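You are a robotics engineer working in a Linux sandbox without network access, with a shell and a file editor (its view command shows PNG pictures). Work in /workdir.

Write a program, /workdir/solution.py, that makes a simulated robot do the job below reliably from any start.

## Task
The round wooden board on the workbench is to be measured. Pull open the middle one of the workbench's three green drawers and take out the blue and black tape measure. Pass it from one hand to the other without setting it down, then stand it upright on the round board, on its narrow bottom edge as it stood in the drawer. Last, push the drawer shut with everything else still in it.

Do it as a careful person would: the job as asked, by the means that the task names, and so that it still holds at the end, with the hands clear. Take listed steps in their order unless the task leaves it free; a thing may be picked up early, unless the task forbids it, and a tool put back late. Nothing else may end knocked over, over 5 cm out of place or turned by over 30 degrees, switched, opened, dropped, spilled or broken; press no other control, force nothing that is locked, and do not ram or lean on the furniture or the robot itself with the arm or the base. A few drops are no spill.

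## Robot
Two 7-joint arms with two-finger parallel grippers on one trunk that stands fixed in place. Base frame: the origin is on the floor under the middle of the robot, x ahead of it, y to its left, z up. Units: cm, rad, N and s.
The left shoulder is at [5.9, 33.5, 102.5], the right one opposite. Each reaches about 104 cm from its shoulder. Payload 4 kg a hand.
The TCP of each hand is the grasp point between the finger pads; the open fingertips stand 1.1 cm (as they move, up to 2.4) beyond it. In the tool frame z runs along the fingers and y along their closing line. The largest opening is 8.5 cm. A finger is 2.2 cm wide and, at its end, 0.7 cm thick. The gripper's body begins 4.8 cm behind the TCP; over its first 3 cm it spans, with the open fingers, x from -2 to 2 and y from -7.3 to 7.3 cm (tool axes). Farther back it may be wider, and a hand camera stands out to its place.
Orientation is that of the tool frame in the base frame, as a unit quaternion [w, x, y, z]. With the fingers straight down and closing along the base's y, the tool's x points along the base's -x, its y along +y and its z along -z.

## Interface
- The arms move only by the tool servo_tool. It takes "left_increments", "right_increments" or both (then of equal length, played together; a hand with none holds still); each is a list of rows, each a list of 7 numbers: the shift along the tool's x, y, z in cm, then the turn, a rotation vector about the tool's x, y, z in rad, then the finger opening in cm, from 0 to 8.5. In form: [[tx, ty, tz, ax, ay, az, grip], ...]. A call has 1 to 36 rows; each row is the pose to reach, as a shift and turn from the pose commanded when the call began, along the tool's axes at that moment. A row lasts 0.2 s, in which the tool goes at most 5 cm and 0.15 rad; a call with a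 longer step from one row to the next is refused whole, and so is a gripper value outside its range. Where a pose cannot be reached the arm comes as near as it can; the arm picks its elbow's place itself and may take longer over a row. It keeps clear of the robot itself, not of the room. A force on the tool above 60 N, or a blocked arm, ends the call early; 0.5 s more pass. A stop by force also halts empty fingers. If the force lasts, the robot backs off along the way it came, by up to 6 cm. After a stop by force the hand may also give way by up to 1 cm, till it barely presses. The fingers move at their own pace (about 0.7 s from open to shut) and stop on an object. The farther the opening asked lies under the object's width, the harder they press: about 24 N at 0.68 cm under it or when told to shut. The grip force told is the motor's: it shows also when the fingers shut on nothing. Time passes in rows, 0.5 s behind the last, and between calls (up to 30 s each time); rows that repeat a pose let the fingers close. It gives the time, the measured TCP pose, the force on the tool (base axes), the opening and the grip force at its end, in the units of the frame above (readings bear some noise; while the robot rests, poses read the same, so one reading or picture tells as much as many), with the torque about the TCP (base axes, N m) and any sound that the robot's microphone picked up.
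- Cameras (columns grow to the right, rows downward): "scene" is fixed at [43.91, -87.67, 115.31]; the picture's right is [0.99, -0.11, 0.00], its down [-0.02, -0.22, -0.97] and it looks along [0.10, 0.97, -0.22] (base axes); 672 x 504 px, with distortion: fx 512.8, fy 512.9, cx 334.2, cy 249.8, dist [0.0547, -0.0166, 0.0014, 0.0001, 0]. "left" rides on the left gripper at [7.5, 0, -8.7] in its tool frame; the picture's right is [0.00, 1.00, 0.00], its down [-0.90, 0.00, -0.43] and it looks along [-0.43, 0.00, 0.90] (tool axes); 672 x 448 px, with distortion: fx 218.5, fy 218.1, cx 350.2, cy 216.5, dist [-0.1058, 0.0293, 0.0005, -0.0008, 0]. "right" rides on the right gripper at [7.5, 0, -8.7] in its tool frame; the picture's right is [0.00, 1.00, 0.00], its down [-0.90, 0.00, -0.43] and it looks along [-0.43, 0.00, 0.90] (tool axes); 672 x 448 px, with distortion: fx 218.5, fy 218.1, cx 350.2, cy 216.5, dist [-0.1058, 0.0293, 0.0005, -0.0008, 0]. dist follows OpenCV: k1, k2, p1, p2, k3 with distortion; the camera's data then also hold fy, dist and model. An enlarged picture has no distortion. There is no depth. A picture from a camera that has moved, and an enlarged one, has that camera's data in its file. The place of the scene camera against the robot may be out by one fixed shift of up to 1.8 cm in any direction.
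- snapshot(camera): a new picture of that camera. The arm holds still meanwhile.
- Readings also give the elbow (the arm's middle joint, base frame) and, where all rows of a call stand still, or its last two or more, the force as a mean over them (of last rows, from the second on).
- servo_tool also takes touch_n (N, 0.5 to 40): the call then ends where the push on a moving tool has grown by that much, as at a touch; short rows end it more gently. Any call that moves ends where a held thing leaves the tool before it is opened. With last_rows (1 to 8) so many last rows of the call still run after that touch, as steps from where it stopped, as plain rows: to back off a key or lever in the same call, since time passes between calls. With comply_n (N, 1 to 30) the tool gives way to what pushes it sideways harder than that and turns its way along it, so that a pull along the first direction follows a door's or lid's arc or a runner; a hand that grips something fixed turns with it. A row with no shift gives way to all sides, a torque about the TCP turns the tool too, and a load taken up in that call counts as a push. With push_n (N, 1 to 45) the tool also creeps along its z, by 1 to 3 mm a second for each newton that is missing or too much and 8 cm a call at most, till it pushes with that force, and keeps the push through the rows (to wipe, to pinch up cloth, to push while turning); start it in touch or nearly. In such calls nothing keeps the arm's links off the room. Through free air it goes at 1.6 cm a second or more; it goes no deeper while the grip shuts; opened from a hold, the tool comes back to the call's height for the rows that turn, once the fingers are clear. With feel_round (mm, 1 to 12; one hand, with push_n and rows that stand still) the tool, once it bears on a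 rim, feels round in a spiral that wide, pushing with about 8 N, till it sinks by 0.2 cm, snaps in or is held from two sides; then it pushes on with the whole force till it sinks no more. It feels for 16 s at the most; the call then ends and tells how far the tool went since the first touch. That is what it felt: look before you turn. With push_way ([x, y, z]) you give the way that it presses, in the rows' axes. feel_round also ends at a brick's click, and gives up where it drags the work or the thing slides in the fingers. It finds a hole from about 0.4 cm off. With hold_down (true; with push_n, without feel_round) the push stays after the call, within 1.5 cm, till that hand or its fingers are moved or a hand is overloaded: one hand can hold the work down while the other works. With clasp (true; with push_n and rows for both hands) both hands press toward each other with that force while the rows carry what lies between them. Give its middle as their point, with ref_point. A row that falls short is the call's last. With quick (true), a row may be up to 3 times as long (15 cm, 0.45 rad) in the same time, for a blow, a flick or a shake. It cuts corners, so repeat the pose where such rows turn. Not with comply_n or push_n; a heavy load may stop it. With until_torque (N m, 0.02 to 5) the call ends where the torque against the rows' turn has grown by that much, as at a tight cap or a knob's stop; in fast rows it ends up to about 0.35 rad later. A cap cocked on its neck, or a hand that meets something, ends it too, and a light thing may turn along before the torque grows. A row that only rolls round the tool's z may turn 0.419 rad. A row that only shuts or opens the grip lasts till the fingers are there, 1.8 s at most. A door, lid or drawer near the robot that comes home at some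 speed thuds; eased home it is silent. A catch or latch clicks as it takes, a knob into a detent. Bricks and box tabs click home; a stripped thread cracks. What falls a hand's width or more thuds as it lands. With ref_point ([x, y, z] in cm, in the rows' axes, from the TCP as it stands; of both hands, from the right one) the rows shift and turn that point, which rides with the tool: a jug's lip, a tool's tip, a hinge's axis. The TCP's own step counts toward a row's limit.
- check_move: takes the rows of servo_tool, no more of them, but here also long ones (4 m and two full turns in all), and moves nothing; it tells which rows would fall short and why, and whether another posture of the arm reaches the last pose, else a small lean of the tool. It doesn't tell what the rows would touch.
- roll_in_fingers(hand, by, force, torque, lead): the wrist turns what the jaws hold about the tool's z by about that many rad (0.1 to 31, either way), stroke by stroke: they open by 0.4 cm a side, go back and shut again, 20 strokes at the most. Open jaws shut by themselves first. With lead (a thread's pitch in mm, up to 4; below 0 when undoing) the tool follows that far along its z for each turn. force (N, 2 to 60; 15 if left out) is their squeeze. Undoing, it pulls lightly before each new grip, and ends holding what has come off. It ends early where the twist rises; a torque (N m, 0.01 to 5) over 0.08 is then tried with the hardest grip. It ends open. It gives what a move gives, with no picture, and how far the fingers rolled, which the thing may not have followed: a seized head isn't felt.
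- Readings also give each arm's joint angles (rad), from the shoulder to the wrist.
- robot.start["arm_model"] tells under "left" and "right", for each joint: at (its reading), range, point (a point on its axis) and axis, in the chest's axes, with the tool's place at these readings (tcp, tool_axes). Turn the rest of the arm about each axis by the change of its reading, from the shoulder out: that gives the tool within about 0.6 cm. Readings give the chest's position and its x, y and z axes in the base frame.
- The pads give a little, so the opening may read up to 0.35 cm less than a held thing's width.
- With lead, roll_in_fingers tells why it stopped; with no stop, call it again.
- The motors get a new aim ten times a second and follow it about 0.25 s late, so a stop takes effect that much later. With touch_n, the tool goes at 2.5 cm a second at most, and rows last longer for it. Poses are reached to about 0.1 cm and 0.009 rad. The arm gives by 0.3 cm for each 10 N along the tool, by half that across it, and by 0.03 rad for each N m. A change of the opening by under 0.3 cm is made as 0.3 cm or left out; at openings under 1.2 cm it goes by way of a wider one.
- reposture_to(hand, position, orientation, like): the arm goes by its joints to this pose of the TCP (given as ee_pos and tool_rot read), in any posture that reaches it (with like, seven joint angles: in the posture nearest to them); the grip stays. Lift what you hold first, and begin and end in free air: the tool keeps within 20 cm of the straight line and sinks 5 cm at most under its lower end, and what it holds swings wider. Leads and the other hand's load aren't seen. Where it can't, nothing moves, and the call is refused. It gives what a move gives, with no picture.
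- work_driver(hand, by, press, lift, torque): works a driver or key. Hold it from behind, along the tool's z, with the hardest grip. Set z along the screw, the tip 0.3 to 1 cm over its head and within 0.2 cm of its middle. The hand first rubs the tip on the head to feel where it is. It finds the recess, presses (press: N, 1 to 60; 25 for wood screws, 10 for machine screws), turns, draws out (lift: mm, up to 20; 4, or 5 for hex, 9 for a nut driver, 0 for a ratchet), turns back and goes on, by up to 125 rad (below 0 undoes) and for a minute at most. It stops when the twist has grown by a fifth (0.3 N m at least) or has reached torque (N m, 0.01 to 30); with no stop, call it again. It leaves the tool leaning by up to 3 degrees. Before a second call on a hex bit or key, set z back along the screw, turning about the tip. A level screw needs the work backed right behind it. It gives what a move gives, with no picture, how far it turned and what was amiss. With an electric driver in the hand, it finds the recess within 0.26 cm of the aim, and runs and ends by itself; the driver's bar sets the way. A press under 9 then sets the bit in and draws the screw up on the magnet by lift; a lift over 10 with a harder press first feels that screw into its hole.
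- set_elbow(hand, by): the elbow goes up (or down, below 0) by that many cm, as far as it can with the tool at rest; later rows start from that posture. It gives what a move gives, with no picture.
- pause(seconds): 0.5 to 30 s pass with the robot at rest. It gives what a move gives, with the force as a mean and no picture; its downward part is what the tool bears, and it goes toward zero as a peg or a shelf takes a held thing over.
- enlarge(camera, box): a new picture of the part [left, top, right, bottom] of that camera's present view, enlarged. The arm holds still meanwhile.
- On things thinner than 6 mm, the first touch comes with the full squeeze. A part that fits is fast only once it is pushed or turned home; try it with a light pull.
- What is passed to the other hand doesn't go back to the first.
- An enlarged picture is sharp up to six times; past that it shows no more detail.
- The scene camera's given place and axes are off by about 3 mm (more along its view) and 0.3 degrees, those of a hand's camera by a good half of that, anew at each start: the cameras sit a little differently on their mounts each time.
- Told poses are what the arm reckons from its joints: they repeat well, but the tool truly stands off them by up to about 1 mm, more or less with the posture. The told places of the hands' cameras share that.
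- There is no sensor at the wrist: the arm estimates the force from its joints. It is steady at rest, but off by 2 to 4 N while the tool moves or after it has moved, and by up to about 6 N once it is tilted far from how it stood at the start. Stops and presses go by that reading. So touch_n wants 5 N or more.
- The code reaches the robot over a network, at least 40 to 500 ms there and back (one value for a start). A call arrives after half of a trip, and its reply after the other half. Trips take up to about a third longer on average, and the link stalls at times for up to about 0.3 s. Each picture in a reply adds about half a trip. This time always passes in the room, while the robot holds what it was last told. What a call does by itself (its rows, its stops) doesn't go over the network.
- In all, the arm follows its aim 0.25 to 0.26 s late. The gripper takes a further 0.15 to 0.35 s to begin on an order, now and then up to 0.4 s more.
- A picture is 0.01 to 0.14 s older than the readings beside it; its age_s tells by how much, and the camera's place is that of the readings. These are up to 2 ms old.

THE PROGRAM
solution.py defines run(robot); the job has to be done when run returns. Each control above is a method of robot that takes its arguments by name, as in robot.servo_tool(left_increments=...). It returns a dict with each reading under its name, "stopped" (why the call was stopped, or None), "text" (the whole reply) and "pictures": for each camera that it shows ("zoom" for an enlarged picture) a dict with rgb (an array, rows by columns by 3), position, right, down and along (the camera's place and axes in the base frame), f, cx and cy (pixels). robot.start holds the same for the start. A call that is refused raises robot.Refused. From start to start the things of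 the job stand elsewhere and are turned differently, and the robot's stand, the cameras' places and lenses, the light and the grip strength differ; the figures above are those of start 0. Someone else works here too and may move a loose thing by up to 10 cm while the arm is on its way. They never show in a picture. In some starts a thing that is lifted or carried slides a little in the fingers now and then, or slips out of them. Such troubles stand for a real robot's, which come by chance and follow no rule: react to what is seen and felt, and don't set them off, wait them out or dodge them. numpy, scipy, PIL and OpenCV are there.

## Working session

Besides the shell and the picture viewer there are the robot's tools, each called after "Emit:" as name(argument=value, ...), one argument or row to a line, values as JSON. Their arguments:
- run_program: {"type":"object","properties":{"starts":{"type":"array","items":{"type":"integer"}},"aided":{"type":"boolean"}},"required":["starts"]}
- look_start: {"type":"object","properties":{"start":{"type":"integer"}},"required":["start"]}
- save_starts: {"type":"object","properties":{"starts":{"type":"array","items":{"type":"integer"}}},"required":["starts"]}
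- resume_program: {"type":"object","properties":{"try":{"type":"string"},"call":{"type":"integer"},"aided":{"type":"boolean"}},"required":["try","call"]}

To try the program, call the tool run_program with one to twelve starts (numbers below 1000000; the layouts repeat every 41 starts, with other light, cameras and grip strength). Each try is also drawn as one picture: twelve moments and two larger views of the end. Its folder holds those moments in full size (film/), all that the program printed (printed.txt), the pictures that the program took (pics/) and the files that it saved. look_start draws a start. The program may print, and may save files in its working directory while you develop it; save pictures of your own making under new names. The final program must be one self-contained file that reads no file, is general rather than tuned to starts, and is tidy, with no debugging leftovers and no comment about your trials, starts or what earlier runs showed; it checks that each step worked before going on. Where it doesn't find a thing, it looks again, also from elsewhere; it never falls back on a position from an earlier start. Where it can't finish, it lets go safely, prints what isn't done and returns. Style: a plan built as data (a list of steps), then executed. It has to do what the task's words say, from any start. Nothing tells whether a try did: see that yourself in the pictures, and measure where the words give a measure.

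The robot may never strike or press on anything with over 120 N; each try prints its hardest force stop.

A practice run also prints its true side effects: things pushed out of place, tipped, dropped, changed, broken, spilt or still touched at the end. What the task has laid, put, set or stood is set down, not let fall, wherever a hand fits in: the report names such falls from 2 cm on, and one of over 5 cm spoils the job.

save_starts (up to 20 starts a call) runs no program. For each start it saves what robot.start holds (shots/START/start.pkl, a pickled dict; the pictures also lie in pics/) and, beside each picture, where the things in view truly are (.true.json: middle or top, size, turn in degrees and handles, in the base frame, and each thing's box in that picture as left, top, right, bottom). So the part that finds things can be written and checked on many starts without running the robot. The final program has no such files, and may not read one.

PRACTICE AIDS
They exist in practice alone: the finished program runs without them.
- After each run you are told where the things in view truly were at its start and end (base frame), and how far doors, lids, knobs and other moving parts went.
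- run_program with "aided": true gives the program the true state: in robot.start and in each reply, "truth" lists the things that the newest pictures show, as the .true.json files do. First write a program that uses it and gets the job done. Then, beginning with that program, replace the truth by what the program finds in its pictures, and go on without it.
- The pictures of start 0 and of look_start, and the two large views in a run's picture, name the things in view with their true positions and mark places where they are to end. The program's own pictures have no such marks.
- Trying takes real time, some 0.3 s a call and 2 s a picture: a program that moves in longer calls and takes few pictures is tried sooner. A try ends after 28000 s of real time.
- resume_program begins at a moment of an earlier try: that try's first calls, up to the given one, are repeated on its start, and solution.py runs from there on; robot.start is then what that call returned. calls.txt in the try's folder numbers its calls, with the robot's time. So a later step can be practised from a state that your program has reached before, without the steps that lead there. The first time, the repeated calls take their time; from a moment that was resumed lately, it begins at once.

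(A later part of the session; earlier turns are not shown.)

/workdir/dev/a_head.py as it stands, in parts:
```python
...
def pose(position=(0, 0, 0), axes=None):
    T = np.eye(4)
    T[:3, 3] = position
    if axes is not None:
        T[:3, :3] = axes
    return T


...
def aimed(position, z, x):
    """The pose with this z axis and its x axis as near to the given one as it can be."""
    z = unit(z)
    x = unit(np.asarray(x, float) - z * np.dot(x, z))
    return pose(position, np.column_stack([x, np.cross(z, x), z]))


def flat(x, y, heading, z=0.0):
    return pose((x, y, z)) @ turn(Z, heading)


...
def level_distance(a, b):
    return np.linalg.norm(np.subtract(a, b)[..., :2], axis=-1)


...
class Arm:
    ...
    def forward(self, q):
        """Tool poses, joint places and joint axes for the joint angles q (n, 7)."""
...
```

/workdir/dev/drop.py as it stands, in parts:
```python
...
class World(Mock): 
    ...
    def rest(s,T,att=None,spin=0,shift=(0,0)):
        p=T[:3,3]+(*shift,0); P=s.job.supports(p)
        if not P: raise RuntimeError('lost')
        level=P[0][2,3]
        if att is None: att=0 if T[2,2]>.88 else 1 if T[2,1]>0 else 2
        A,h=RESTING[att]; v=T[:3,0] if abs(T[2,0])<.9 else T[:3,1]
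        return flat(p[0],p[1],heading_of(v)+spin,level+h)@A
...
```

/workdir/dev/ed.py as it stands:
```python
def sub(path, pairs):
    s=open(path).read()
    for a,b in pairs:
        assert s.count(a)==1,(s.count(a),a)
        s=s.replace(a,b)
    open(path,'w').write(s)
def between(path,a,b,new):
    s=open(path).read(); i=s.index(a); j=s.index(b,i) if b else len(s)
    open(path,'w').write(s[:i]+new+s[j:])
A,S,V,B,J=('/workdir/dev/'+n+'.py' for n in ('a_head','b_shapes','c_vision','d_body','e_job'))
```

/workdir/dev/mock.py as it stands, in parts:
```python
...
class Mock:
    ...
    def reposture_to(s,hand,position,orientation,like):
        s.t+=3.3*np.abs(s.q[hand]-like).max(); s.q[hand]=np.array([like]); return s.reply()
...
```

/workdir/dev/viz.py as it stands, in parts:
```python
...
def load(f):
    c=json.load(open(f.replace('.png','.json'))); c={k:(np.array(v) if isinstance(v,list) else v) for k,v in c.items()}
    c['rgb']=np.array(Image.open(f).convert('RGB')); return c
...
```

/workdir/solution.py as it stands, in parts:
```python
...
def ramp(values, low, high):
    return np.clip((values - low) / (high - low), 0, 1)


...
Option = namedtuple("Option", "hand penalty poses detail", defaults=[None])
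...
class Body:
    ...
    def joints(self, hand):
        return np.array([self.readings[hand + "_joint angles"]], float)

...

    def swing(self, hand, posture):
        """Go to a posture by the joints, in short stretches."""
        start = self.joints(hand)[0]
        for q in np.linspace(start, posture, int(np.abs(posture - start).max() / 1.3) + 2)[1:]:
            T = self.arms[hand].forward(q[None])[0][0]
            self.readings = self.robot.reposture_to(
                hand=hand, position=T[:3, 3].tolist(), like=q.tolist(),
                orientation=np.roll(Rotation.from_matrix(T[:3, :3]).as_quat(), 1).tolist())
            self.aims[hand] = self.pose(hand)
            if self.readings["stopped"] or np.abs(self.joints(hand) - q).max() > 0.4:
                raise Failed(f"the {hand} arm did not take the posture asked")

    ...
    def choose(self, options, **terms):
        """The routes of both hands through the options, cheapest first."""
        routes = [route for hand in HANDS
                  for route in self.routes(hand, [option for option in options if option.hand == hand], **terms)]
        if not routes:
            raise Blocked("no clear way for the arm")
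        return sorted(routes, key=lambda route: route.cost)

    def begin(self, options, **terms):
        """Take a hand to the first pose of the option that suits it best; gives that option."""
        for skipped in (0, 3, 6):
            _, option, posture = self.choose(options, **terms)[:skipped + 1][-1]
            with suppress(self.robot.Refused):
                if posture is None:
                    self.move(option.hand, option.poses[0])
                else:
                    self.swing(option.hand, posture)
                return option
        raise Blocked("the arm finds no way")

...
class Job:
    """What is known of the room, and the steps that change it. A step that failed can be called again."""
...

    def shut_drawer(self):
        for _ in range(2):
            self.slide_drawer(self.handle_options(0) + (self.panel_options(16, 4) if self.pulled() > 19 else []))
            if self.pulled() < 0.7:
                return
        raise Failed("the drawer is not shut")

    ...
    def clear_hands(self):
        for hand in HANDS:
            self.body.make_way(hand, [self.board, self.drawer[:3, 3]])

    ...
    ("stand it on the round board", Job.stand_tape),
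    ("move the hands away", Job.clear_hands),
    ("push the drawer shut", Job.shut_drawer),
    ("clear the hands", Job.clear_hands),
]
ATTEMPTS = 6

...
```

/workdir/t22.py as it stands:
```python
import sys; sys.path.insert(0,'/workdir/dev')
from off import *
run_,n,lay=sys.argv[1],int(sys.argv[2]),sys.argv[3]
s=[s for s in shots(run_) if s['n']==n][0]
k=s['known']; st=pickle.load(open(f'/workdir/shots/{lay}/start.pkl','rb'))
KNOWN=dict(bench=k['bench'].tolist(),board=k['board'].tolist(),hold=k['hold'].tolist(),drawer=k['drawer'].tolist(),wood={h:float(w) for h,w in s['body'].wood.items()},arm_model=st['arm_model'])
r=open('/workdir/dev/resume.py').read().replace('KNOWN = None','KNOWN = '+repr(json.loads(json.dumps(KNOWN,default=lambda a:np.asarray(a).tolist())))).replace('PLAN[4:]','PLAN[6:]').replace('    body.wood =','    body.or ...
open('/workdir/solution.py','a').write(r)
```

```bash
cd /workdir && cat dev/resume.py dev/trailer.py dev/dev.sh dev/build.sh; ls runs | tail -50 | tr '\n' ' '
```

```text
# ---------------------------------------------------------------- resume harness (development only)
KNOWN = None
_init_before = Job.__init__


def _resumed(job, robot):
    robot.start.setdefault("arm_model", KNOWN["arm_model"])
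    body = job.body = Body(robot)
    _STATE["job"] = job
    job.bench, job.board, job.tape, job.meeting = np.array(KNOWN["bench"]), np.array(KNOWN["board"]), None, None
    job.giver, job.taker, job.hold, job.rolled, job.way_back = "left", "right", np.array(KNOWN["hold"]), False, {}
    job.tries = dict.fromkeys(HANDS, 0)
    body.wood = KNOWN["wood"]
    body.obstacles["bench"] = (job.bench, BENCH + BENCH_CLUTTER + NEIGHBOURS)
    job.put_drawer(np.array(KNOWN["drawer"]))


Job.__init__ = _resumed
PLAN = PLAN[4:]


# ================================================================ development wrapper
import pickle as _pickle
np.set_printoptions(precision=2, suppress=True, linewidth=200)
_LOG, _SHOTS, _STATE = [], [], {"truth": {}}
VERBOSE = False


def _say(*a, show=False):
    line = f"[{_STATE.get('n', 0)} {_STATE.get('t', 0):.0f}s] " + " ".join(map(str, a))
    _LOG.append(line)
    if VERBOSE or show:
        print(line)


class _Proxy:
    def __init__(s, r):
        s.r, s.start, s.Refused, s.n = r, r.start, r.Refused, 0
        s.note(r.start)

    def note(s, reply):
        if reply.get("pictures"):
            _STATE["truth"] = {t["name"]: t for t in reply.get("truth", [])}

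    def __getattr__(s, name):
        def call(**kw):
            s.n += 1
            _STATE["n"] = s.n
            if s.n > 260:
                raise RuntimeError("budget")
            try:
                reply = getattr(s.r, name)(**kw)
            except s.Refused as e:
                _say("REFUSED", name, str(e)[:150], show=True)
                raise
            _STATE["t"] = reply.get("t", _STATE.get("t", 0))
            s.note(reply)
            extra = [l for l in reply["text"].split("\n") if l and not l.startswith(("left_", "right_", "chest", "t:", "taken")) and "joints allow" not in l]
            if name in ("snapshot", "enlarge"):
                b = _STATE["job"].body
                _SHOTS.append(dict(n=s.n, cam=kw["camera"], pic={k: v for k, v in reply["pictures"][kw["camera"] if name == "snapshot" else "zoom"].items() if k != "rgb"}, truth=_STATE["truth"],
                                   readings={k: v for k, v in b.readings.items() if k not in ("pictures", "arm_model")},
                                   known={k: np.copy(v) for k, v in vars(_STATE["job"]).items() if isinstance(v, np.ndarray)}, step=_STATE.get("step")))
            else:
                h = kw.get("hand") or ("left" if "left_increments" in kw else "right")
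                _LOG.append(f"    {s.n} {name[:4]} {h[0]} p={np.array(reply[h + '_ee_pos'])} w={reply['left_gripper_width']},{reply['right_gripper_width']} G={reply[h + '_grip_force']} F={np.array(reply[h + '_force'])} q={np.array(reply[h + '_joint angles'])}")
                if extra:
                    _say(name[:4], h, " | ".join(extra)[:260], show=not ("touch_n" in kw and kw["touch_n"] in (6, 14)))
            return reply
        return call


def _true(name):
    return next((t for k, t in _STATE["truth"].items() if name in k), None)


def _tape_error(T):
    t = _true("tape")
    if t is None:
        return ""
    return f"err {(np.array(t['centre']) - T[:3, 3]) @ T[:3, :3]} yaw {(heading_of(T[:3, 0]) - t['yaw'] + 180) % 360 - 180:.0f} tilt {np.degrees(np.arccos(np.clip(T[2, 2], -1, 1))):.0f}/{t['tilt']}"


def _hook(name, report):
    plain = getattr(Job, name)

    def hooked(job, *a, **k):
        before = None if job.hold is None else job.hold.copy()
        out = _STATE["out"] = plain(job, *a, **k)
        _say(name, report(job, before, *a))
        return out
    setattr(Job, name, hooked)


def _rel(job):
    if job.tape is None:
        return "NONE"
    T = inv(job.drawer) @ job.tape
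    return f"{T[:3, 3]} {heading_of(T[:3, 0]):.0f} up={T[2, 2]:.0f}{' ROLLED' * job.rolled} " + _tape_error(job.tape)


_hook("see_tape", lambda job, *a: _rel(job))
_hook("see_drawer", lambda job, *a: f"{_STATE['out']} s={job.pulled():.2f} " + (f"err {np.array(_true('drawer')['handles'][0][:2]) - job.drawer[:2, 3]}" if _true("drawer") else ""))
_hook("see_board", lambda job, before, view, share, *a: f"{_STATE['out']} {share} {job.board} " + (f"err {(np.array(_true('board')['centre']) - job.board)[:2]}" if _true("board") and job.board is not None else ""))
_hook("see_hold", lambda job, before, hand, *a: f"moved {as_row(inv(before) @ job.hold)[[0, 2, 4]] * (1, 1, 57.3)} " + _tape_error(job.body.pose(hand) @ job.hold) + " prior " + _tape_error(job.body.pose(hand) @ before))
_plain_init = Job.__init__


def _init(job, robot):
    _STATE["job"] = job
    _plain_init(job, robot)


Job.__init__ = _init


def _named(name, step):
    def go(job, *a):
        _STATE["step"] = name
        _say("==", name)
        return step(job, *a)
    return go


PLAN = [(name, _named(name, step), *rest) for name, step, *rest in PLAN]
_plain_run = run


def run(robot):
    try:
        _plain_run(_Proxy(robot))
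    finally:
        open("log.txt", "w").write("\n".join(_LOG) + "\n")
        _pickle.dump(_SHOTS, open("shots.pkl", "wb"))
cd /workdir; bash dev/build.sh; cat prog.py dev/trailer.py > solution.py
#!/bin/bash
cd /workdir; cat dev/a_head.py dev/b_shapes.py dev/c_vision.py $(ls dev/d_body.py dev/e_job.py 2>/dev/null) > prog.py
033_start4119 033_start4120 033_start4121 033_start4123 033_start4124 033_start4125 033_start4127 033_start4130 033_start4131 034_start4113 034_start4114 034_start4126 034_start4129 034_start4133 034_start4134 034_start4135 034_start4136 034_start4137 034_start4138 034_start4139 034_start4140 035_start2084 035_start4139 036_start4139 037_start4139 038_start2084 039_start8200 039_start8201 039_start8203 039_start8205 039_start8207 039_start8208 039_start8210 039_start8211 039_start8212 039_start8215 039_start8222 039_start8228 040_start8202 040_start8204 040_start8206 040_start8209 040_start8213 040_start8214 040_start8226 040_start8229 040_start8232 040_start8234 040_start8235 040_start8238 
```

```bash
cd /workdir && cp solution.py dev/solution_final_v1.py && bash dev/dev.sh && python3 t22.py '035_start2084' 74 34 && python3 - <<'E'
s=open('/workdir/solution.py').read()
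s=s.replace('PLAN[6:]','PLAN[7:8]').replace('    body.orders["right"] = 0\n','').replace('str(e)[:150]','str(e)[:500], kw').replace('ATTEMPTS = 6','ATTEMPTS = 1')
s+='''

_r2 = run
def run(robot):
    print({k: v for k, v in robot.start.items() if k.startswith(("left", "right"))})
    _r2(robot)
'''
open('/workdir/solution.py','w').write(s)
E
tail -30 solution.py | cut -c1-200
```

```text
    finally:
        open("log.txt", "w").write("\n".join(_LOG) + "\n")
        _pickle.dump(_SHOTS, open("shots.pkl", "wb"))


# ---------------------------------------------------------------- resume harness (development only)
KNOWN = {'bench': [[0.999998470331641, 0.0017490953027648483, 0.0, 51.244572244738904], [-0.0017490953027648492, 0.9999984703316409, 0.0, 2.8828969850809556], [0.0, 0.0, 1.0000000000000002, 0.0], [0.0
_init_before = Job.__init__


def _resumed(job, robot):
    robot.start.setdefault("arm_model", KNOWN["arm_model"])
    body = job.body = Body(robot)
    _STATE["job"] = job
    job.bench, job.board, job.tape, job.meeting = np.array(KNOWN["bench"]), np.array(KNOWN["board"]), None, None
    job.giver, job.taker, job.hold, job.rolled, job.way_back = "left", "right", np.array(KNOWN["hold"]), False, {}
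    job.tries = dict.fromkeys(HANDS, 0)
    body.wood = KNOWN["wood"]
    body.obstacles["bench"] = (job.bench, BENCH + BENCH_CLUTTER + NEIGHBOURS)
    job.put_drawer(np.array(KNOWN["drawer"]))


Job.__init__ = _resumed
PLAN = PLAN[7:8]


_r2 = run
def run(robot):
    print({k: v for k, v in robot.start.items() if k.startswith(("left", "right"))})
    _r2(robot)
```

Emit:
resume_program(
  try="040_start8234",
  call=74,
)

```text
start 8234: the program ran to its end; ended at 190 s after 3 calls; force stops 0; side effects: none; picture: runs/041_start8234/film.png
truly, at the start (base frame, cm): measuring drawer middle [71.9, 3.0, 71.5], slid to -0.0 (shut 0.0, open 32.0); cherry cheese board middle [87.9, -11.8, 86.0], turned -89.0 degrees
truly, at the end (base frame, cm): measuring drawer middle [42.1, 3.0, 71.5], slid to 29.76 (shut 0.0, open 32.0); tape measure middle [88.2, -12.0, 90.3], turned -15.0 degrees; cherry cheese board middle [87.9, -11.8, 86.0], turned -89.0 degrees; sanding disc middle [83.5, 12.8, 85.6], turned -82.0 degrees; sanding block middle [98.2, 6.9, 86.4], turned -174.0 degrees; tool rest middle [55.4, 83.4, 103.6], turned to -0.0 degrees (shut -30.0, open 10.0); sanding disc middle [83.5, 20.0, 85.6], turned -91.0 degrees; disc tray middle [83.5, 20.0, 85.9], turned 90.0 degrees; rest clamp lever middle [58.3, 77.2, 95.0], turned to 0.0 degrees (shut 0.0, open 70.0); dust mask middle [95.0, -33.0, 88.2], turned 90.0 degrees; hand brush middle [81.5, -43.9, 88.9], turned 92.0 degrees; paint brush middle [106.5, -2.0, 85.7], turned 94.0 degrees; calliper leg middle [59.7, 0.6, 68.9], turned to 0.0 degrees (shut 0.0, open 70.0); sanding block middle [97.6, 15.7, 86.4], turned -179.0 degrees; outside callipers middle [56.2, 2.4, 68.9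], turned 90.0 degrees; pencil middle [104.5, -26.0, 85.4], turned 93.0 degrees
truly, parts that move: measuring drawer slides from 0 (shut) to 320 (open) mm: -0 at the start, -0 to 297.6 on the way, 297.6 at the end; lathe parts drawer slides from 0 (shut) to 320 (open) mm: 0 at the start, 0 to 0 on the way, 0 at the end; tool rest turns from -30 (shut) to 10 (open) degrees: -0 at the start, -0 to -0 on the way, -0 at the end; rest clamp lever turns from 0 (shut) to 70 (open) degrees: 0 at the start, 0 to 0 on the way, 0 at the end; base clamp lever turns from 0 (shut) to 60 (open) degrees: 0 at the start, 0 to 0 on the way, 0 at the end; abrasives drawer slides from 0 (shut) to 320 (open) mm: 0 at the start, 0 to 0 on the way, 0 at the end; finishes cupboard door turns from 0 (shut) to 105 (open) degrees: 0 at the start, 0 to 0 on the way, 0 at the end; calliper leg turns from 0 (shut) to 70 (open) degrees: 0 at the start, 0 to 0 on the way, 0 at the end
{'left_ee_pos': [35.32, 58.1, 109.94], 'left_tool_rot': [0.0, -0.339, 0.941, -0.003], 'left_force': [0.9, -1.0, 0.7], 'left_torque': [-0.05, -0.05, -0.08], 'left_gripper_width': 8.52, 'left_grip_force': 0.0, 'left_joint angles': [0.288, 0.449, 1.541, 1.52, 2.69, -1.607, 0.541], 'left_elbow': [24.29, 28.81, 140.09], 'right_ee_pos': [75.12, -8.64, 99.74], 'right_tool_rot': [0.076, 0.804, -0.106, 0.581], 'right_force': [3.7, 1.4, -3.3], 'right_torque': [-0.62, -0.57, -0.31], 'right_gripper_width': 8.52, 'right_grip_force': 0.1, 'right_joint angles': [0.042, 1.354, -1.457, 1.555, -0.574, -1.785, 1.381], 'right_elbow': [47.01, -32.4, 112.22]}
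[1 0s] REFUSED reposture_to it found no way there; nothing moved {'hand': 'right', 'position': [78.51194317077567, -24.38994096077424, 121.40708040909267], 'like': [-0.21658513154520673, 1.0682139089969211, -0.43133677834706985, 1.5439529543447232, 0.49880671754320194, -1.7357575103523326, 1.637310275008524], 'orientation': [0.52187038996472, 0.21892225186631362, 0.28909713542464405, 0.7721056857743753]}
[2 0s] REFUSED reposture_to it found no way there; nothing moved {'hand': 'right', 'position': [77.03906053317527, -16.12291544818425, 121.43368714874572], 'like': [-0.10181785701324425, 1.0679056194804892, -0.43174913231247114, 1.5439588740511705, 0.4991119825629152, -1.7355500221654212, 1.6385586498164812], 'orientation': [0.47708045480291567, 0.20163231244052005, 0.3012561761078769, 0.8006143682084349]}
[3 0s] REFUSED reposture_to it found no way there; nothing moved {'hand': 'right', 'position': [74.59480484474554, -8.003913359410966, 121.44450870543874], 'like': [0.013942235142882554, 1.0672579202693346, -0.43150315790992777, 1.5445724813967134, 0.49978231722022237, -1.7351141029184887, 1.6397050054219726], 'orientation': [0.4302547196781991, 0.18337579932932166, 0.31294922914721435, 0.8266298883969361]}
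move the hands away: the arm finds no way
Not done: move the hands away
```

```bash
cd /workdir && sed -n 1,192p dev/a_head.py | grep -n "class Arm" -A75 | head -110; python3 - <<'E'
import pickle
st=pickle.load(open('/workdir/shots/34/start.pkl','rb'))
for j in st['arm_model']['right']['joints'] if isinstance(st['arm_model']['right'],dict) and 'joints' in st['arm_model']['right'] else [st['arm_model']['right']]: print(j)
E
cat >> solution.py <<'E'


def run(robot):
    job = Job(robot)
    body = job.body
    hand = "right"
    shoulder = body.arms[hand].shoulder
    rests = [flat(*shoulder[:2], np.sign(shoulder[1]) * outward) @ aimed((38, 0, 110), -Z, camera_side)
             for outward in range(-20, 101, 20) for camera_side in (X, Y, -X, -Y)]
    def crowding(point):
        return 8 * ramp(level_distance([job.board, job.drawer[:3, 3]], point).min(), 45, 15)
    routes = body.choose([Option(hand, crowding(rest[:3, 3]), [rest]) for rest in rests])
    print(len(routes))
    for i, r in enumerate(routes):
        if i < 14 or r.posture is None:
            print(i, round(r.cost, 2), r.option.poses[0][:3, 3], r.posture)
    now = body.joints(hand)[0]
    def attempt(q, label):
        T = body.arms[hand].forward(q[None])[0][0]
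        try:
            body.readings = robot.reposture_to(hand=hand, position=T[:3, 3].tolist(), like=q.tolist(), orientation=np.roll(Rotation.from_matrix(T[:3, :3]).as_quat(), 1).tolist())
            print(label, "ok", q, body.joints(hand)[0], body.pose(hand)[:3, 3])
            return True
        except robot.Refused as e:
            print(label, "refused", q, T[:3, 3], e)
    goal = routes[0].posture
    for s in np.linspace(0, 1, 11):
        T = body.arms[hand].forward((now + s * (goal - now))[None])[0][0]
        print(round(s, 1), T[:3, 3], now + s * (goal - now))
    for s in (0.05, 0.1, 0.17, 0.25, 0.33, 0.42, 0.5, 0.6, 0.75, 1.0):
        attempt(now + s * (goal - now), s)
E
```

```text
124:class Arm:
125-    """The kinematics of one arm, worked out for many postures at once."""
126-
127-    def __init__(self, start, hand):
128-        model = start["arm_model"][hand]
129-        chest = pose(start["chest position"], np.array(start["chest axes"]).T)
130-        self.low, self.high = np.array(model["range"]).T
131-        self.points = carry(chest, model["point"])
132-        self.axes = unit(np.array(model["axis"]) @ chest[:3, :3].T)
133-        self.tool = chest @ aimed(model["tcp"], model["tool_axes"][2], model["tool_axes"][0])
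134-        self.tool, self.points, self.axes = (a[0] for a in self.forward(-np.array([model["at"]])))
135-        self.signs = np.sign(self.axes.sum(1))
136-        self.shoulder = self.points[1]
137-        self.upper, self.fore = np.linalg.norm(self.points[[3, 5]] - self.points[[1, 3]], axis=1)
138-        self.hand = np.linalg.norm(self.tool[:3, 3] - self.points[5])
139-
140-    def forward(self, q):
141-        """Tool poses, joint places and joint axes for the joint angles q (n, 7)."""
142-        T = np.tile(np.eye(4), (len(q), 1, 1))
143-        points, axes = np.empty((2, len(q), 7, 3))
144-        for i, (point, axis) in enumerate(zip(self.points, self.axes)):
145-            R = T[:, :3, :3]
146-            points[:, i], axes[:, i] = R @ point + T[:, :3, 3], R @ axis
147-            K = np.cross(np.eye(3), axis)
148-            angle = q[:, i, None, None]
149-            T[:, :3, :3] = R @ (np.eye(3) + np.sin(angle) * K + (1 - np.cos(angle)) * (K @ K))
150-            T[:, :3, 3] = points[:, i] - T[:, :3, :3] @ point
151-        return T @ self.tool, points, axes
152-
153-    def approach(self, q, goals, rounds):
154-        """Move each posture toward its goal pose with the least joint motion; also gives the miss left (m, rad)."""
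155-        for left in range(rounds, -1, -1):
156-            T, points, axes = self.forward(q)
157-            D = goals[:, :3, :3] @ T[:, :3, :3].transpose(0, 2, 1)
158-            twist = np.column_stack([D[:, 2, 1] - D[:, 1, 2], D[:, 0, 2] - D[:, 2, 0], D[:, 1, 0] - D[:, 0, 1]]) / 2
159-            miss = np.hstack([(goals[:, :3, 3] - T[:, :3, 3]) / 100, twist])
160-            if not left:
161-                return q, np.linalg.norm(miss, axis=1)
162-            Jt = np.concatenate([np.cross(axes, T[:, None, :3, 3] - points) / 100, axes], 2)
163-            step = (Jt @ np.linalg.solve(Jt.transpose(0, 2, 1) @ Jt + 1e-4 * np.eye(6), miss[..., None]))[..., 0]
164-            q = q + step / np.maximum(1, np.abs(step).max(1, keepdims=True) / 0.5)
165-
166-    def postures(self, goal, swivels=np.arange(-75, 76, 15)):
167-        """Postures that reach a pose with the elbow swung by these angles from its highest place, wrist either way."""
168-        line = goal[:3, 3] - goal[:3, 2] * self.hand - self.shoulder
169-        span = np.linalg.norm(line)
170-        if not abs(self.upper - self.fore) + 5 < span < self.upper + self.fore - 0.5:
171-            return np.empty((0, 7))
172-        lift = np.arccos((self.upper ** 2 + span ** 2 - self.fore ** 2) / (2 * self.upper * span))
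173-        bend = np.arccos((span ** 2 - self.upper ** 2 - self.fore ** 2) / (2 * self.upper * self.fore))
174-        base = Rotation.from_matrix(aimed((0, 0, 0), line, -Z)[:3, :3])
175-        upper = base * Rotation.from_euler("ZY", [(np.radians(s), -lift) for s in swivels])
176-        fore = upper * Rotation.from_euler("Y", bend)
177-        wrist = (fore.inv() * Rotation.from_matrix(goal[:3, :3] @ self.tool[:3, :3].T)).as_euler("ZYZ")
178-        arm = np.column_stack([upper.as_euler("ZYZ"), np.full(len(swivels), bend)])
179-        q = np.vstack([np.hstack([arm, wrist]), np.hstack([arm, wrist * (1, -1, 1) + (np.pi, 0, np.pi)])]) * self.signs
180-        q, miss = self.approach((q + np.pi) % (2 * np.pi) - np.pi, np.tile(goal, (len(q), 1, 1)), 4)
181-        return q[(miss < 2e-3) & (self.slack(q) > 0.05)]
182-
183-    def slack(self, q):
184-        return np.minimum(q - self.low, self.high - q).min(-1)
185-
186-    def balls(self, q):
187-        """The middles of balls that cover the arm and the hand."""
188-        T, points, _ = self.forward(q)
189-        shoulder, elbow, wrist, palm = points[:, 1], points[:, 3], points[:, 5], carry(T, [(0, 0, -17)])[:, 0]
190-        links = [np.linspace(shoulder, elbow, 6, axis=1)[:, 2:], np.linspace(elbow, wrist, 6, axis=1)[:, 1:],
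191-                 np.linspace(wrist, palm, 3, axis=1)[:, 1:]]
192-        return np.concatenate([*links, carry(T, HAND_BALLS)], 1)
{'at': [-0.69132, 0.4859, -1.5406, 1.55875, 0.48642, 1.56626, 2.29336], 'range': [[-3.05433, 3.05433], [-2.19911, 2.19911], [-3.05433, 3.05433], [0.03491, 2.53073], [-3.05433, 3.05433], [-2.04204, 2.04204], [-3.05433, 3.05433]], 'point': [[6.0, -33.0, -12.84], [5.66, -33.41, 0.0], [12.82, -40.17, 18.6], [19.97, -46.06, 37.5], [33.35, -30.07, 37.73], [40.35, -22.11, 37.69], [40.35, -22.1, 20.94]], 'axis': [[0.0, 0.0, 1.0], [0.6375, 0.7704, 0.0], [-0.3599, 0.2978, -0.8842], [-0.6617, 0.5867, 0.4669], [-0.662, -0.7495, 0.0035], [-0.7495, 0.662, -0.0006], [-0.0011, -0.0003, 1.0]], 'slides': [False, False, False, False, False, False, False], 'tcp': [40.37, -22.09, 6.74], 'tool_axes': [[-1.0, 0.001, -0.0011], [0.001, 1.0, 0.0003], [0.0011, 0.0003, -1.0]]}
```

Emit:
resume_program(
  try="040_start8234",
  call=74,
)

```text
start 8234: the program ran to its end; ended at 208 s after 10 calls; force stops 0; side effects: none; picture: runs/042_start8234/film.png
truly, at the start (base frame, cm): measuring drawer middle [71.9, 3.0, 71.5], slid to -0.0 (shut 0.0, open 32.0); cherry cheese board middle [87.9, -11.8, 86.0], turned -89.0 degrees
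truly, at the end (base frame, cm): measuring drawer middle [42.1, 3.0, 71.5], slid to 29.76 (shut 0.0, open 32.0); tape measure middle [88.2, -12.0, 90.3], turned -15.0 degrees; cherry cheese board middle [87.9, -11.8, 86.0], turned -89.0 degrees; red-capped centre marker middle [25.5, 85.2, 107.2], turned 0.0 degrees; hook magnet middle [29.0, 86.6, 107.7], turned 0.0 degrees; round magnet middle [25.5, 87.3, 109.9], turned 0.0 degrees; hex key middle [28.5, 85.6, 97.4], turned 0.0 degrees; round magnet middle [28.5, 87.1, 98.1], turned 0.0 degrees; tool rest middle [55.4, 83.4, 103.6], turned to -0.0 degrees (shut -30.0, open 10.0); steel drift pin middle [24.2, 83.4, 93.2], turned 0.0 degrees; rest clamp lever middle [58.3, 77.2, 95.0], turned to 0.0 degrees (shut 0.0, open 70.0); round magnet middle [24.0, 86.4, 91.1], turned 0.0 degrees; round magnet middle [30.0, 86.8, 88.4], turned 0.0 degrees; belt door middle [11.8, 87.4, 103.0], turned to 0.0 degrees (shut 0.0, open 85.0); base clamp lever middle [57.8, 75.3, 80.6], turned to 0.0 degrees (shut 0.0, open 60.0)
truly, parts that move: measuring drawer slides from 0 (shut) to 320 (open) mm: -0 at the start, -0 to 297.6 on the way, 297.6 at the end; tool rest turns from -30 (shut) to 10 (open) degrees: -0 at the start, -0 to -0 on the way, -0 at the end; rest clamp lever turns from 0 (shut) to 70 (open) degrees: 0 at the start, 0 to 0 on the way, 0 at the end; belt door turns from 0 (shut) to 85 (open) degrees: 0 at the start, 0 to 0 on the way, 0 at the end; base clamp lever turns from 0 (shut) to 60 (open) degrees: 0 at the start, 0 to 0 on the way, 0 at the end
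 -1.64  2.16]
7 1.18 [ 24.99 -66.43 110.  ] [-0.04  0.49  1.62  1.52  2.65 -1.64 -0.98]
8 1.18 [ 24.99 -66.43 110.  ] [-0.04  0.49  1.62  1.52  2.65 -1.64  0.59]
9 1.18 [ 35.1  -57.95 110.  ] [ 0.31  0.49  1.62  1.53  2.65 -1.63  2.16]
10 1.18 [ 35.1  -57.95 110.  ] [ 0.31  0.49  1.62  1.53  2.65 -1.63 -0.98]
11 1.18 [ 35.1  -57.95 110.  ] [ 0.31  0.49  1.62  1.53  2.65 -1.63  0.59]
12 1.18 [ 41.7  -46.52 110.  ] [ 0.66  0.49  1.63  1.53  2.65 -1.63  2.16]
13 1.18 [ 41.7  -46.52 110.  ] [ 0.66  0.49  1.63  1.53  2.65 -1.63 -0.98]
0.0 [75.14 -8.66 99.69] [ 0.04  1.35 -1.46  1.55 -0.57 -1.78  1.38]
0.1 [ 80.   -16.77 108.78] [-0.04  1.27 -1.15  1.55 -0.25 -1.77  1.46]
0.2 [ 80.68 -21.55 117.01] [-0.11  1.18 -0.84  1.55  0.07 -1.76  1.53]
0.3 [ 79.17 -23.77 121.19] [-0.19  1.1  -0.53  1.55  0.39 -1.74  1.61]
0.4 [ 77.12 -26.19 120.08] [-0.27  1.01 -0.23  1.54  0.71 -1.73  1.69]
0.5 [ 74.48 -31.94 114.73] [-0.35  0.93  0.08  1.54  1.04 -1.71  1.77]
0.6 [ 69.38 -42.47 107.91] [-0.42  0.84  0.39  1.54  1.36 -1.7   1.84]
0.7 [ 59.26 -56.24 102.75] [-0.5   0.75  0.7   1.53  1.68 -1.68  1.92]
0.8 [ 42.79 -68.91 101.42] [-0.58  0.67  1.    1.53  2.   -1.67  2.  ]
0.9 [ 21.37 -75.08 104.28] [-0.66  0.58  1.31  1.53  2.32 -1.65  2.07]
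1.0 [ -0.61 -70.95 110.  ] [-0.73  0.5   1.62  1.52  2.64 -1.64  2.15]
0.05 ok [ 0.    1.31 -1.3   1.55 -0.41 -1.78  1.42] [ 0.02  1.26 -1.23  1.55 -0.48 -1.75  1.36] [ 78.15 -13.11 104.1 ]
0.1 ok [-0.04  1.27 -1.15  1.55 -0.25 -1.77  1.46] [-0.01  1.23 -1.08  1.55 -0.31 -1.75  1.4 ] [ 80.   -16.78 108.84]
0.17 ok [-0.09  1.21 -0.93  1.55 -0.03 -1.76  1.51] [-0.07  1.18 -0.88  1.55 -0.07 -1.76  1.46] [ 80.77 -20.46 114.9 ]
0.25 ok [-0.15  1.14 -0.69  1.55  0.23 -1.75  1.57] [-0.13  1.12 -0.64  1.55  0.2  -1.76  1.54] [ 80.04 -22.84 119.72]
0.33 ok [-0.21  1.07 -0.44  1.54  0.49 -1.74  1.63] [-0.2   1.06 -0.41  1.55  0.46 -1.75  1.61] [ 78.55 -24.37 121.47]
0.42 ok [-0.28  0.99 -0.16  1.54  0.78 -1.72  1.7 ] [-0.28  0.99 -0.15  1.54  0.77 -1.73  1.7 ] [ 76.71 -26.99 119.25]
0.5 ok [-0.35  0.93  0.08  1.54  1.04 -1.71  1.77] [-0.35  0.93  0.08  1.54  1.03 -1.71  1.77] [ 74.43 -32.   114.73]
0.6 ok [-0.42  0.84  0.39  1.54  1.36 -1.7   1.84] [-0.45  0.83  0.34  1.54  1.38 -1.67  1.85] [ 69.33 -42.45 107.87]
0.75 ok [-0.54  0.71  0.85  1.53  1.84 -1.67  1.96] [-0.56  0.7   0.8   1.53  1.86 -1.65  1.96] [ 51.76 -63.04 101.52]
1.0 ok [-0.73  0.5   1.62  1.52  2.64 -1.64  2.15] [-0.73  0.45  1.56  1.52  2.68 -1.61  2.11] [ -0.64 -70.95 110.05]
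```

```bash
cd /workdir && export OMP_NUM_THREADS=1 OPENBLAS_NUM_THREADS=1 && python3 - <<'E'
import sys; sys.path.insert(0,'dev')
from ed import *
sub(B,[('''    def swing(self, hand, posture):
        """Go to a posture by the joints, in short stretches."""
        start = self.joints(hand)[0]
        for q in np.linspace(start, posture, int(np.abs(posture - start).max() / 1.3) + 2)[1:]:
            T = self.arms[hand].forward(q[None])[0][0]
            self.readings = self.robot.reposture_to(
                hand=hand, position=T[:3, 3].tolist(), like=q.tolist(),
                orientation=np.roll(Rotation.from_matrix(T[:3, :3]).as_quat(), 1).tolist())
            self.aims[hand] = self.pose(hand)
''','''    def swing(self, hand, posture, stretch=1.3):
        """Go to a posture by the joints, in stretches of so many rad; a refused one is cut into shorter ones."""
        start = self.joints(hand)[0]
        for q in np.linspace(start, posture, int(np.abs(posture - start).max() / stretch) + 2)[1:]:
            T = self.arms[hand].forward(q[None])[0][0]
            try:
                self.readings = self.robot.reposture_to(
                    hand=hand, position=T[:3, 3].tolist(), like=q.tolist(),
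                    orientation=np.roll(Rotation.from_matrix(T[:3, :3]).as_quat(), 1).tolist())
            except self.robot.Refused:
                if stretch < 0.3:
                    raise
                self.swing(hand, q, stretch / 3)
            self.aims[hand] = self.pose(hand)
'''),
('for skipped in (0, 3, 6):','for skipped in (0, 6, 24):')])
sub(J,[('''    def shut_drawer(self):
        for _ in range(2):
''','''    def shut_drawer(self):
        with suppress(Blocked):
            self.clear_hands()
        for _ in range(2):
'''),
('''    ("move the hands away", Job.clear_hands),
''','')])
E
bash dev/dev.sh && python3 t22.py '035_start2084' 74 34 && python3 - <<'E'
s=open('/workdir/solution.py').read()
s=s.replace('PLAN[6:]','PLAN[7:]').replace('    body.orders["right"] = 0\n','')
open('/workdir/solution.py','w').write(s)
E
(bash dev/all.sh > /dev/null 2>&1 &) ; cat dev/all.sh
```

```text
cd /workdir; bash dev/build.sh; (timeout 560 python3 dev/mock.py $(seq 0 2 40) > /tmp/m0.txt 2>&1 &  timeout 560 python3 dev/mock.py $(seq 1 2 40) > /tmp/m1.txt 2>&1; wait); sort -n /tmp/m0.txt /tmp/m1.txt > /tmp/m.txt
```

Emit:
resume_program(
  try="040_start8234",
  call=74,
)

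```text
start 8234: the program ran to its end; ended at 262 s after 28 calls; force stops 0; side effects: none; picture: runs/043_start8234/film.png
truly, at the start (base frame, cm): measuring drawer middle [71.9, 3.0, 71.5], slid to -0.0 (shut 0.0, open 32.0); cherry cheese board middle [87.9, -11.8, 86.0], turned -89.0 degrees
truly, at the end (base frame, cm): measuring drawer middle [71.9, 3.0, 71.5], slid to -0.0 (shut 0.0, open 32.0); tape measure middle [88.2, -12.0, 90.3], turned -15.0 degrees; cherry cheese board middle [87.9, -11.8, 86.0], turned -89.0 degrees; red-capped centre marker middle [25.5, 85.2, 107.2], turned 0.0 degrees; hook magnet middle [29.0, 86.6, 107.7], turned 0.0 degrees; round magnet middle [25.5, 87.3, 109.9], turned 0.0 degrees; hex key middle [28.5, 85.6, 97.4], turned 0.0 degrees; round magnet middle [28.5, 87.1, 98.1], turned 0.0 degrees; tool rest middle [55.4, 83.4, 103.6], turned to -0.0 degrees (shut -30.0, open 10.0); steel drift pin middle [24.2, 83.4, 93.2], turned 0.0 degrees; rest clamp lever middle [58.3, 77.2, 95.0], turned to 0.0 degrees (shut 0.0, open 70.0); round magnet middle [24.0, 86.4, 91.1], turned 0.0 degrees; round magnet middle [30.0, 86.8, 88.4], turned 0.0 degrees; belt door middle [11.8, 87.4, 103.0], turned to 0.0 degrees (shut 0.0, open 85.0); base clamp lever middle [57.8, 75.3, 80.6], turned to 0.0 degrees (shut 0.0, open 60.0)
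truly, parts that move: measuring drawer slides from 0 (shut) to 320 (open) mm: -0 at the start, -0 to 297.6 on the way, -0 at the end; tool rest turns from -30 (shut) to 10 (open) degrees: -0 at the start, -0 to -0 on the way, -0 at the end; rest clamp lever turns from 0 (shut) to 70 (open) degrees: 0 at the start, 0 to 0 on the way, 0 at the end; belt door turns from 0 (shut) to 85 (open) degrees: 0 at the start, 0 to 0 on the way, 0 at the end; lathe parts drawer slides from 0 (shut) to 320 (open) mm: 0 at the start, 0 to 0 on the way, 0 at the end; base clamp lever turns from 0 (shut) to 60 (open) degrees: 0 at the start, 0 to 0 on the way, 0 at the end; calliper leg turns from 0 (shut) to 70 (open) degrees: 0 at the start, 0 to 0 on the way, 0 at the end
[1 0s] REFUSED reposture_to it found no way there; nothing moved
Done.
```

View /workdir/runs/043_start8234/film.png

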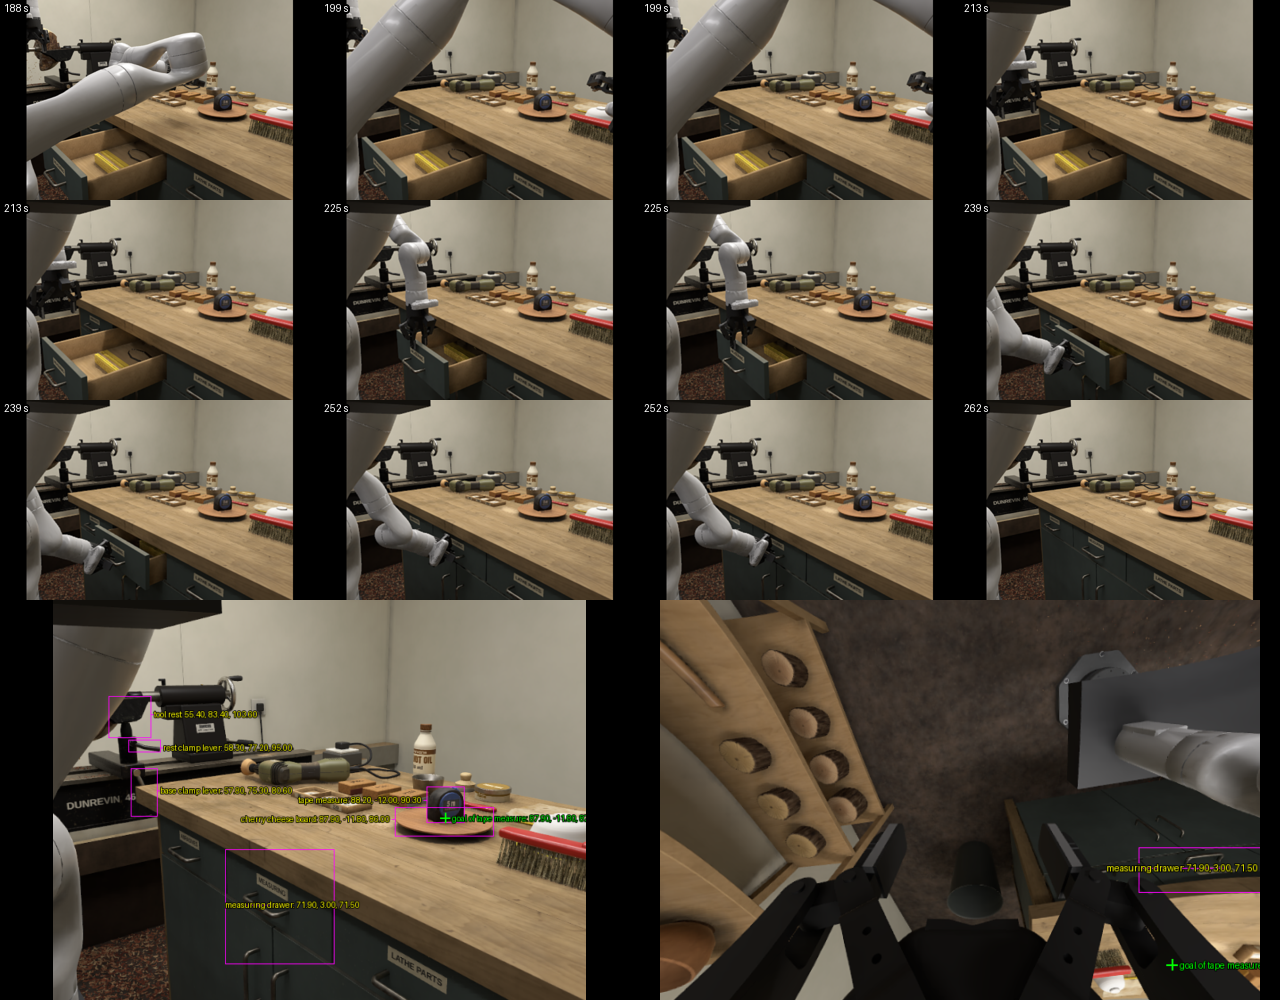

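```bash
cd /workdir && export OMP_NUM_THREADS=1 OPENBLAS_NUM_THREADS=1 && bash dev/build.sh && cp prog.py solution.py && for i in $(seq 1 50); do pgrep -f dev/mock.py >/dev/null || break; sleep 10; done; sleep 2; cut -c1-110 /tmp/m.txt; md5sum solution.py; awk 'length>120' solution.py | wc -l; python3 -m pyflakes solution.py 2>&1 | head
```

```text
0 [9.9, 12.8, 178] find:l3.9,r1.5 open:l1.1,r1.7,r0.2,l0.5 s=28 open: take:r1.7s,l5.5 pass:r1.2 stan:l0.3,r3.6
1 [14.3, 10.1, 60] find:l4.0,r1.5 open:l1.8,r1.1,l0.2,r0.6 s=28 open: take:r0.2,r1.8s,l2.9 pass:r0.6 stan:l0.3
2 [12.7, 9.1, -2] find:l3.1s,r1.5 open:l3.5,r3.1,l0.2,r0.5 s=23 open: take:r0.3,r2.5s,l3.4 pass:r1.3 stan:l0.3
3 [13.6, 8.4, -169] find:l3.5s,r2.0s open:l2.8,r3.6,r0.2,l0.6 s=23 open: take:r1.9,l3.3s pass:r0.4 stan:l0.4,r
4 [10.4, 12.5, -155] find:l3.5s,r1.7 open:l2.2,r1.1,l0.5,r0.5 s=28 open: take:r0.2,r1.8s,l5.5s pass:r1.3s stan
5 [11.6, 12.2, 160] find:l4.2s,r2.8 open:l1.1,r0.4,l0.2,r0.5 s=30 open: take:r0.2,r2.4s,l3.8 pass:r0.7s stan:l
6 [10.4, 11.5, -176] find:l4.3s,r2.6 open:l1.3,r0.5,l0.3,r0.6 s=30 open: take:r0.1,r2.0,l3.4 pass:r1.6s stan:l
7 [10.6, 9.7, -17] find:l3.1s,r1.4 open:l3.6,r2.7,l0.3,r0.6 s=23 open: take:r0.2,r2.5s,l3.1 pass:r1.9s stan:l0
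8 [16.5, 4.9, 91] find:l3.0s,r1.5 open:l3.5,r3.1,l0.2,r0.5 s=23 open:l-,r0.3,r0.3 take:r0.3,r2.2s,l2.7 pass:r0
9 [13, 8.8, -177] find:l3.9,r1.9 open:l0.5,r0.9,r0.3,l0.5 s=30 open: take:r2.4s,l3.3s pass:r0.7s stan:l0.2,r1.
10 [15.2, 8.3, -89] find:l2.4,r2.9 open:l-,r2.0,l0.4,r0.7 s=28 open: take:l2.2s,r3.4s pass:l0.8s stan:r0.5s,l1
11 [10.4, 12.1, 118] find:l2.6,r1.5 open:l4.9s,r2.8,l0.3,r0.6 s=23 open: take:r0.1,r2.2,l3.5s pass:r0.6s stan:
12 [16.1, -7.3, 93] find:l3.8,r2.8 open:l1.0,r0.4,l0.2,r0.6 s=30 open: take:r0.2,r2.1,l2.6 pass:r1.5s stan:l0.
13 [12.4, 9.3, 130] find:l-,r1.9s open:l2.0s,r4.6s,r0.2,l0.9 s=29 open: take:r5.6s,l6.9 pass:r2.8s stan:l0.3,r
14 [10, 12.1, 68] find:l3.7s,r3.8 open:l0.7,r-,l1.3s s=30 open: take:r4.6s,l13.5 pass:r2.2s stan:l0.5s,r2.2,r1
15 [11.48, 11.14, 119.0] find:l4.2s,r1.6 open:l2.8,r-,r0.3,l0.6 s=23 open: take:r1.6s,l2.4 pass:r0.6s stan:l0.
16 [10.9, 7.6, 172] find:l1.6,r1.6 open:l4.5,r2.8,l0.2,r0.6 s=23 open: take:r0.1,r2.8,l3.6 pass:r1.8s stan:l0.
17 [13.5, 11.9, 138] find:l4.3s,r2.8 open:l1.5,r0.5,l0.3,r0.8 s=30 open: take:r0.1,r2.1,l2.6 pass:r0.5 stan:l0
18 [11.2, 12.2, -100] find:l3.5s,r1.5 open:l2.6,r3.3,r0.2,l0.6 s=24 open: take:r2.2s,l4.2s pass:r1.4 stan:l0.9
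19 [12, 9.9, 90] find:l3.0,r2.8 open:l-,r1.1,l0.2,r0.9 s=30 open: take:r0.2,r2.8s,l3.3 pass:r1.7 stan:l0.2,r3.
20 [13.92, 7.51, -19.0] find:l4.1s,r1.5 open:l1.8,r4.8,r0.2,l0.6 s=28 open: take:r1.7s,l2.8 pass:r0.6s stan:l0
21 [10.04, 11.77, -62.0] find:l3.1s,r1.4 open:l3.5,r3.0,l0.2,r0.5 s=23 open: take:r0.2,r1.6s,l3.0 pass:r0.6s s
22 [13.3, 13.91, 171.0] find:l3.5,r1.8 open:l1.8,r1.3,l0.2,r0.5 s=28 open: take:r0.2,l4.4,r2.3s,l4.0 pass:r1.7
23 [12.37, 7.89, 28.0] find:l2.3,r2.8 open:l-,r2.1,l0.4,r0.7 s=28 open: take:r0.1,r1.7,l2.4 pass:r0.7s stan:l0
24 [13.43, 12.14, 159.0] find:l3.5s,r1.7 open:l1.9,r1.1,l0.2,r0.6 s=28 open: take:r0.1,r1.7s,l3.3 pass:r0.6s s
25 [14.5, 11.26, 132.0] find:l3.6s,r1.8 open:l1.9,r1.1,l0.2,r0.5 s=28 open: take:r0.2,r2.2s,l2.8 pass:r0.7s st
26 [15.9, -2.9, -92] find:l2.4,r3.1 open:l-,r3.3s,l0.3,r0.9 s=23 open: take:l4.8s,r7.7s pass:l1.2s stan:r0.7s,
27 [11.27, 11.67, -172.0] find:l3.0,r1.6 open:l4.5,r3.8,l0.2,r0.7 s=23 open: take:l0.2,l2.4s,r5.2 pass:l1.5 st
28 [16.09, 13.08, -168.0] find:l3.2,r1.5 open:l2.8,r-,r0.2,l0.6 s=23 open:l0.3,r-,l0.3 take:l3.5,r1.6s,l3.4s p
29 [15.93, 12.3, 172] find:l2.1,r1.5 open:l4.4,r3.8,l0.2,r0.7 s=23 open:l-,r0.3,r0.3 take:r0.1,r2.7s,l5.3 pass
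30 [13.8, 12.4, -175] find:l3.6s,r1.7 open:l1.9,r1.8,l0.2,r0.6 s=28 open: take:r0.1,r1.3,l4.3 pass:r1.2 stan:l
31 [14.2, 8.5, 180] find:l3.1s,r1.4 open:l3.5,r3.2,l0.2,r0.5 s=23 open: take:r0.2,r1.9s,l3.4s pass:r0.6s stan:
32 [16.5, 13.4, 174] find:l2.3,r1.5 open:l4.5,r3.3,l0.4,r0.5 s=23 open:l-,r0.3,r0.3 take:r0.2,l3.3,r2.2s,l3.4 
33 [12.6, 12.3, -99] find:l2.6s,r2.8 open:l-,r2.0,l0.3,r0.6 s=28 open: take:r0.2,r2.7,l3.6 pass:r1.8 stan:l0.4
34 [20.67, 13.3, 171] find:l3.1s,r1.5 open:l3.5,r2.9,l0.2,r0.5 s=23 open:l-,r0.3,r0.3 take:r0.3,l3.4,r2.1s,l3.
35 [12.1, 8.1, 18] find:l1.8,r1.5 open:l4.3,r2.8,l0.2,r0.5 s=23 open: take:l1.8s,r2.9 pass:l1.5s stan:r0.2,l3.
36 [13.05, 13.2, -13] find:l3.9,r1.4 open:l2.4,r4.0,r0.2,l0.6 s=24 open: take:l4.0,r1.8s,l3.4 pass:r1.4 stan:l
37 [11.45, 11.7, -13] find:l3.4s,r1.4 open:l2.8,r3.5,r0.2,l0.6 s=23 open: take:r1.5s,l3.3 pass:r1.2s stan:l0.9
38 [10.7, 11.2, -79] find:l3.1s,r1.5 open:l3.6,r3.0,l0.3,r0.5 s=23 open: take:r0.2,r1.5s,l2.7 pass:r0.6s stan:
39 [11.8, 8.7, -32] find:l2.5,r1.6 open:l4.8s,r2.8,l0.3,r0.5 s=23 open: take:r0.1,r1.6s,l2.2 pass:r1.5s stan:l
40 [14.2, 6.6, -1] find:l1.8,r1.5 open:l3.5,r3.2,l0.2,r0.5 s=23 open: take:r0.2,r2.3,l4.0s pass:r0.9s stan:l0.
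2aaa3da9c72bf8a4acbf3317c0bb52bb  solution.py
0
python3.13: No module named pyflakes
```

```bash
cd /workdir && grep -c -i "not done\|Traceback\|error" /tmp/m.txt; rev /tmp/m.txt | cut -c1-30 | rev | awk '{print $NF}' | sort | uniq -c | sort -rn | head -5; ls runs | sed 's/.*start//' | sort -n | uniq | awk '$1>12000' | head; cmp prog.py solution.py && echo clean
```

```text
0
cleanbash: rev: command not found
bash: rev: command not found
```

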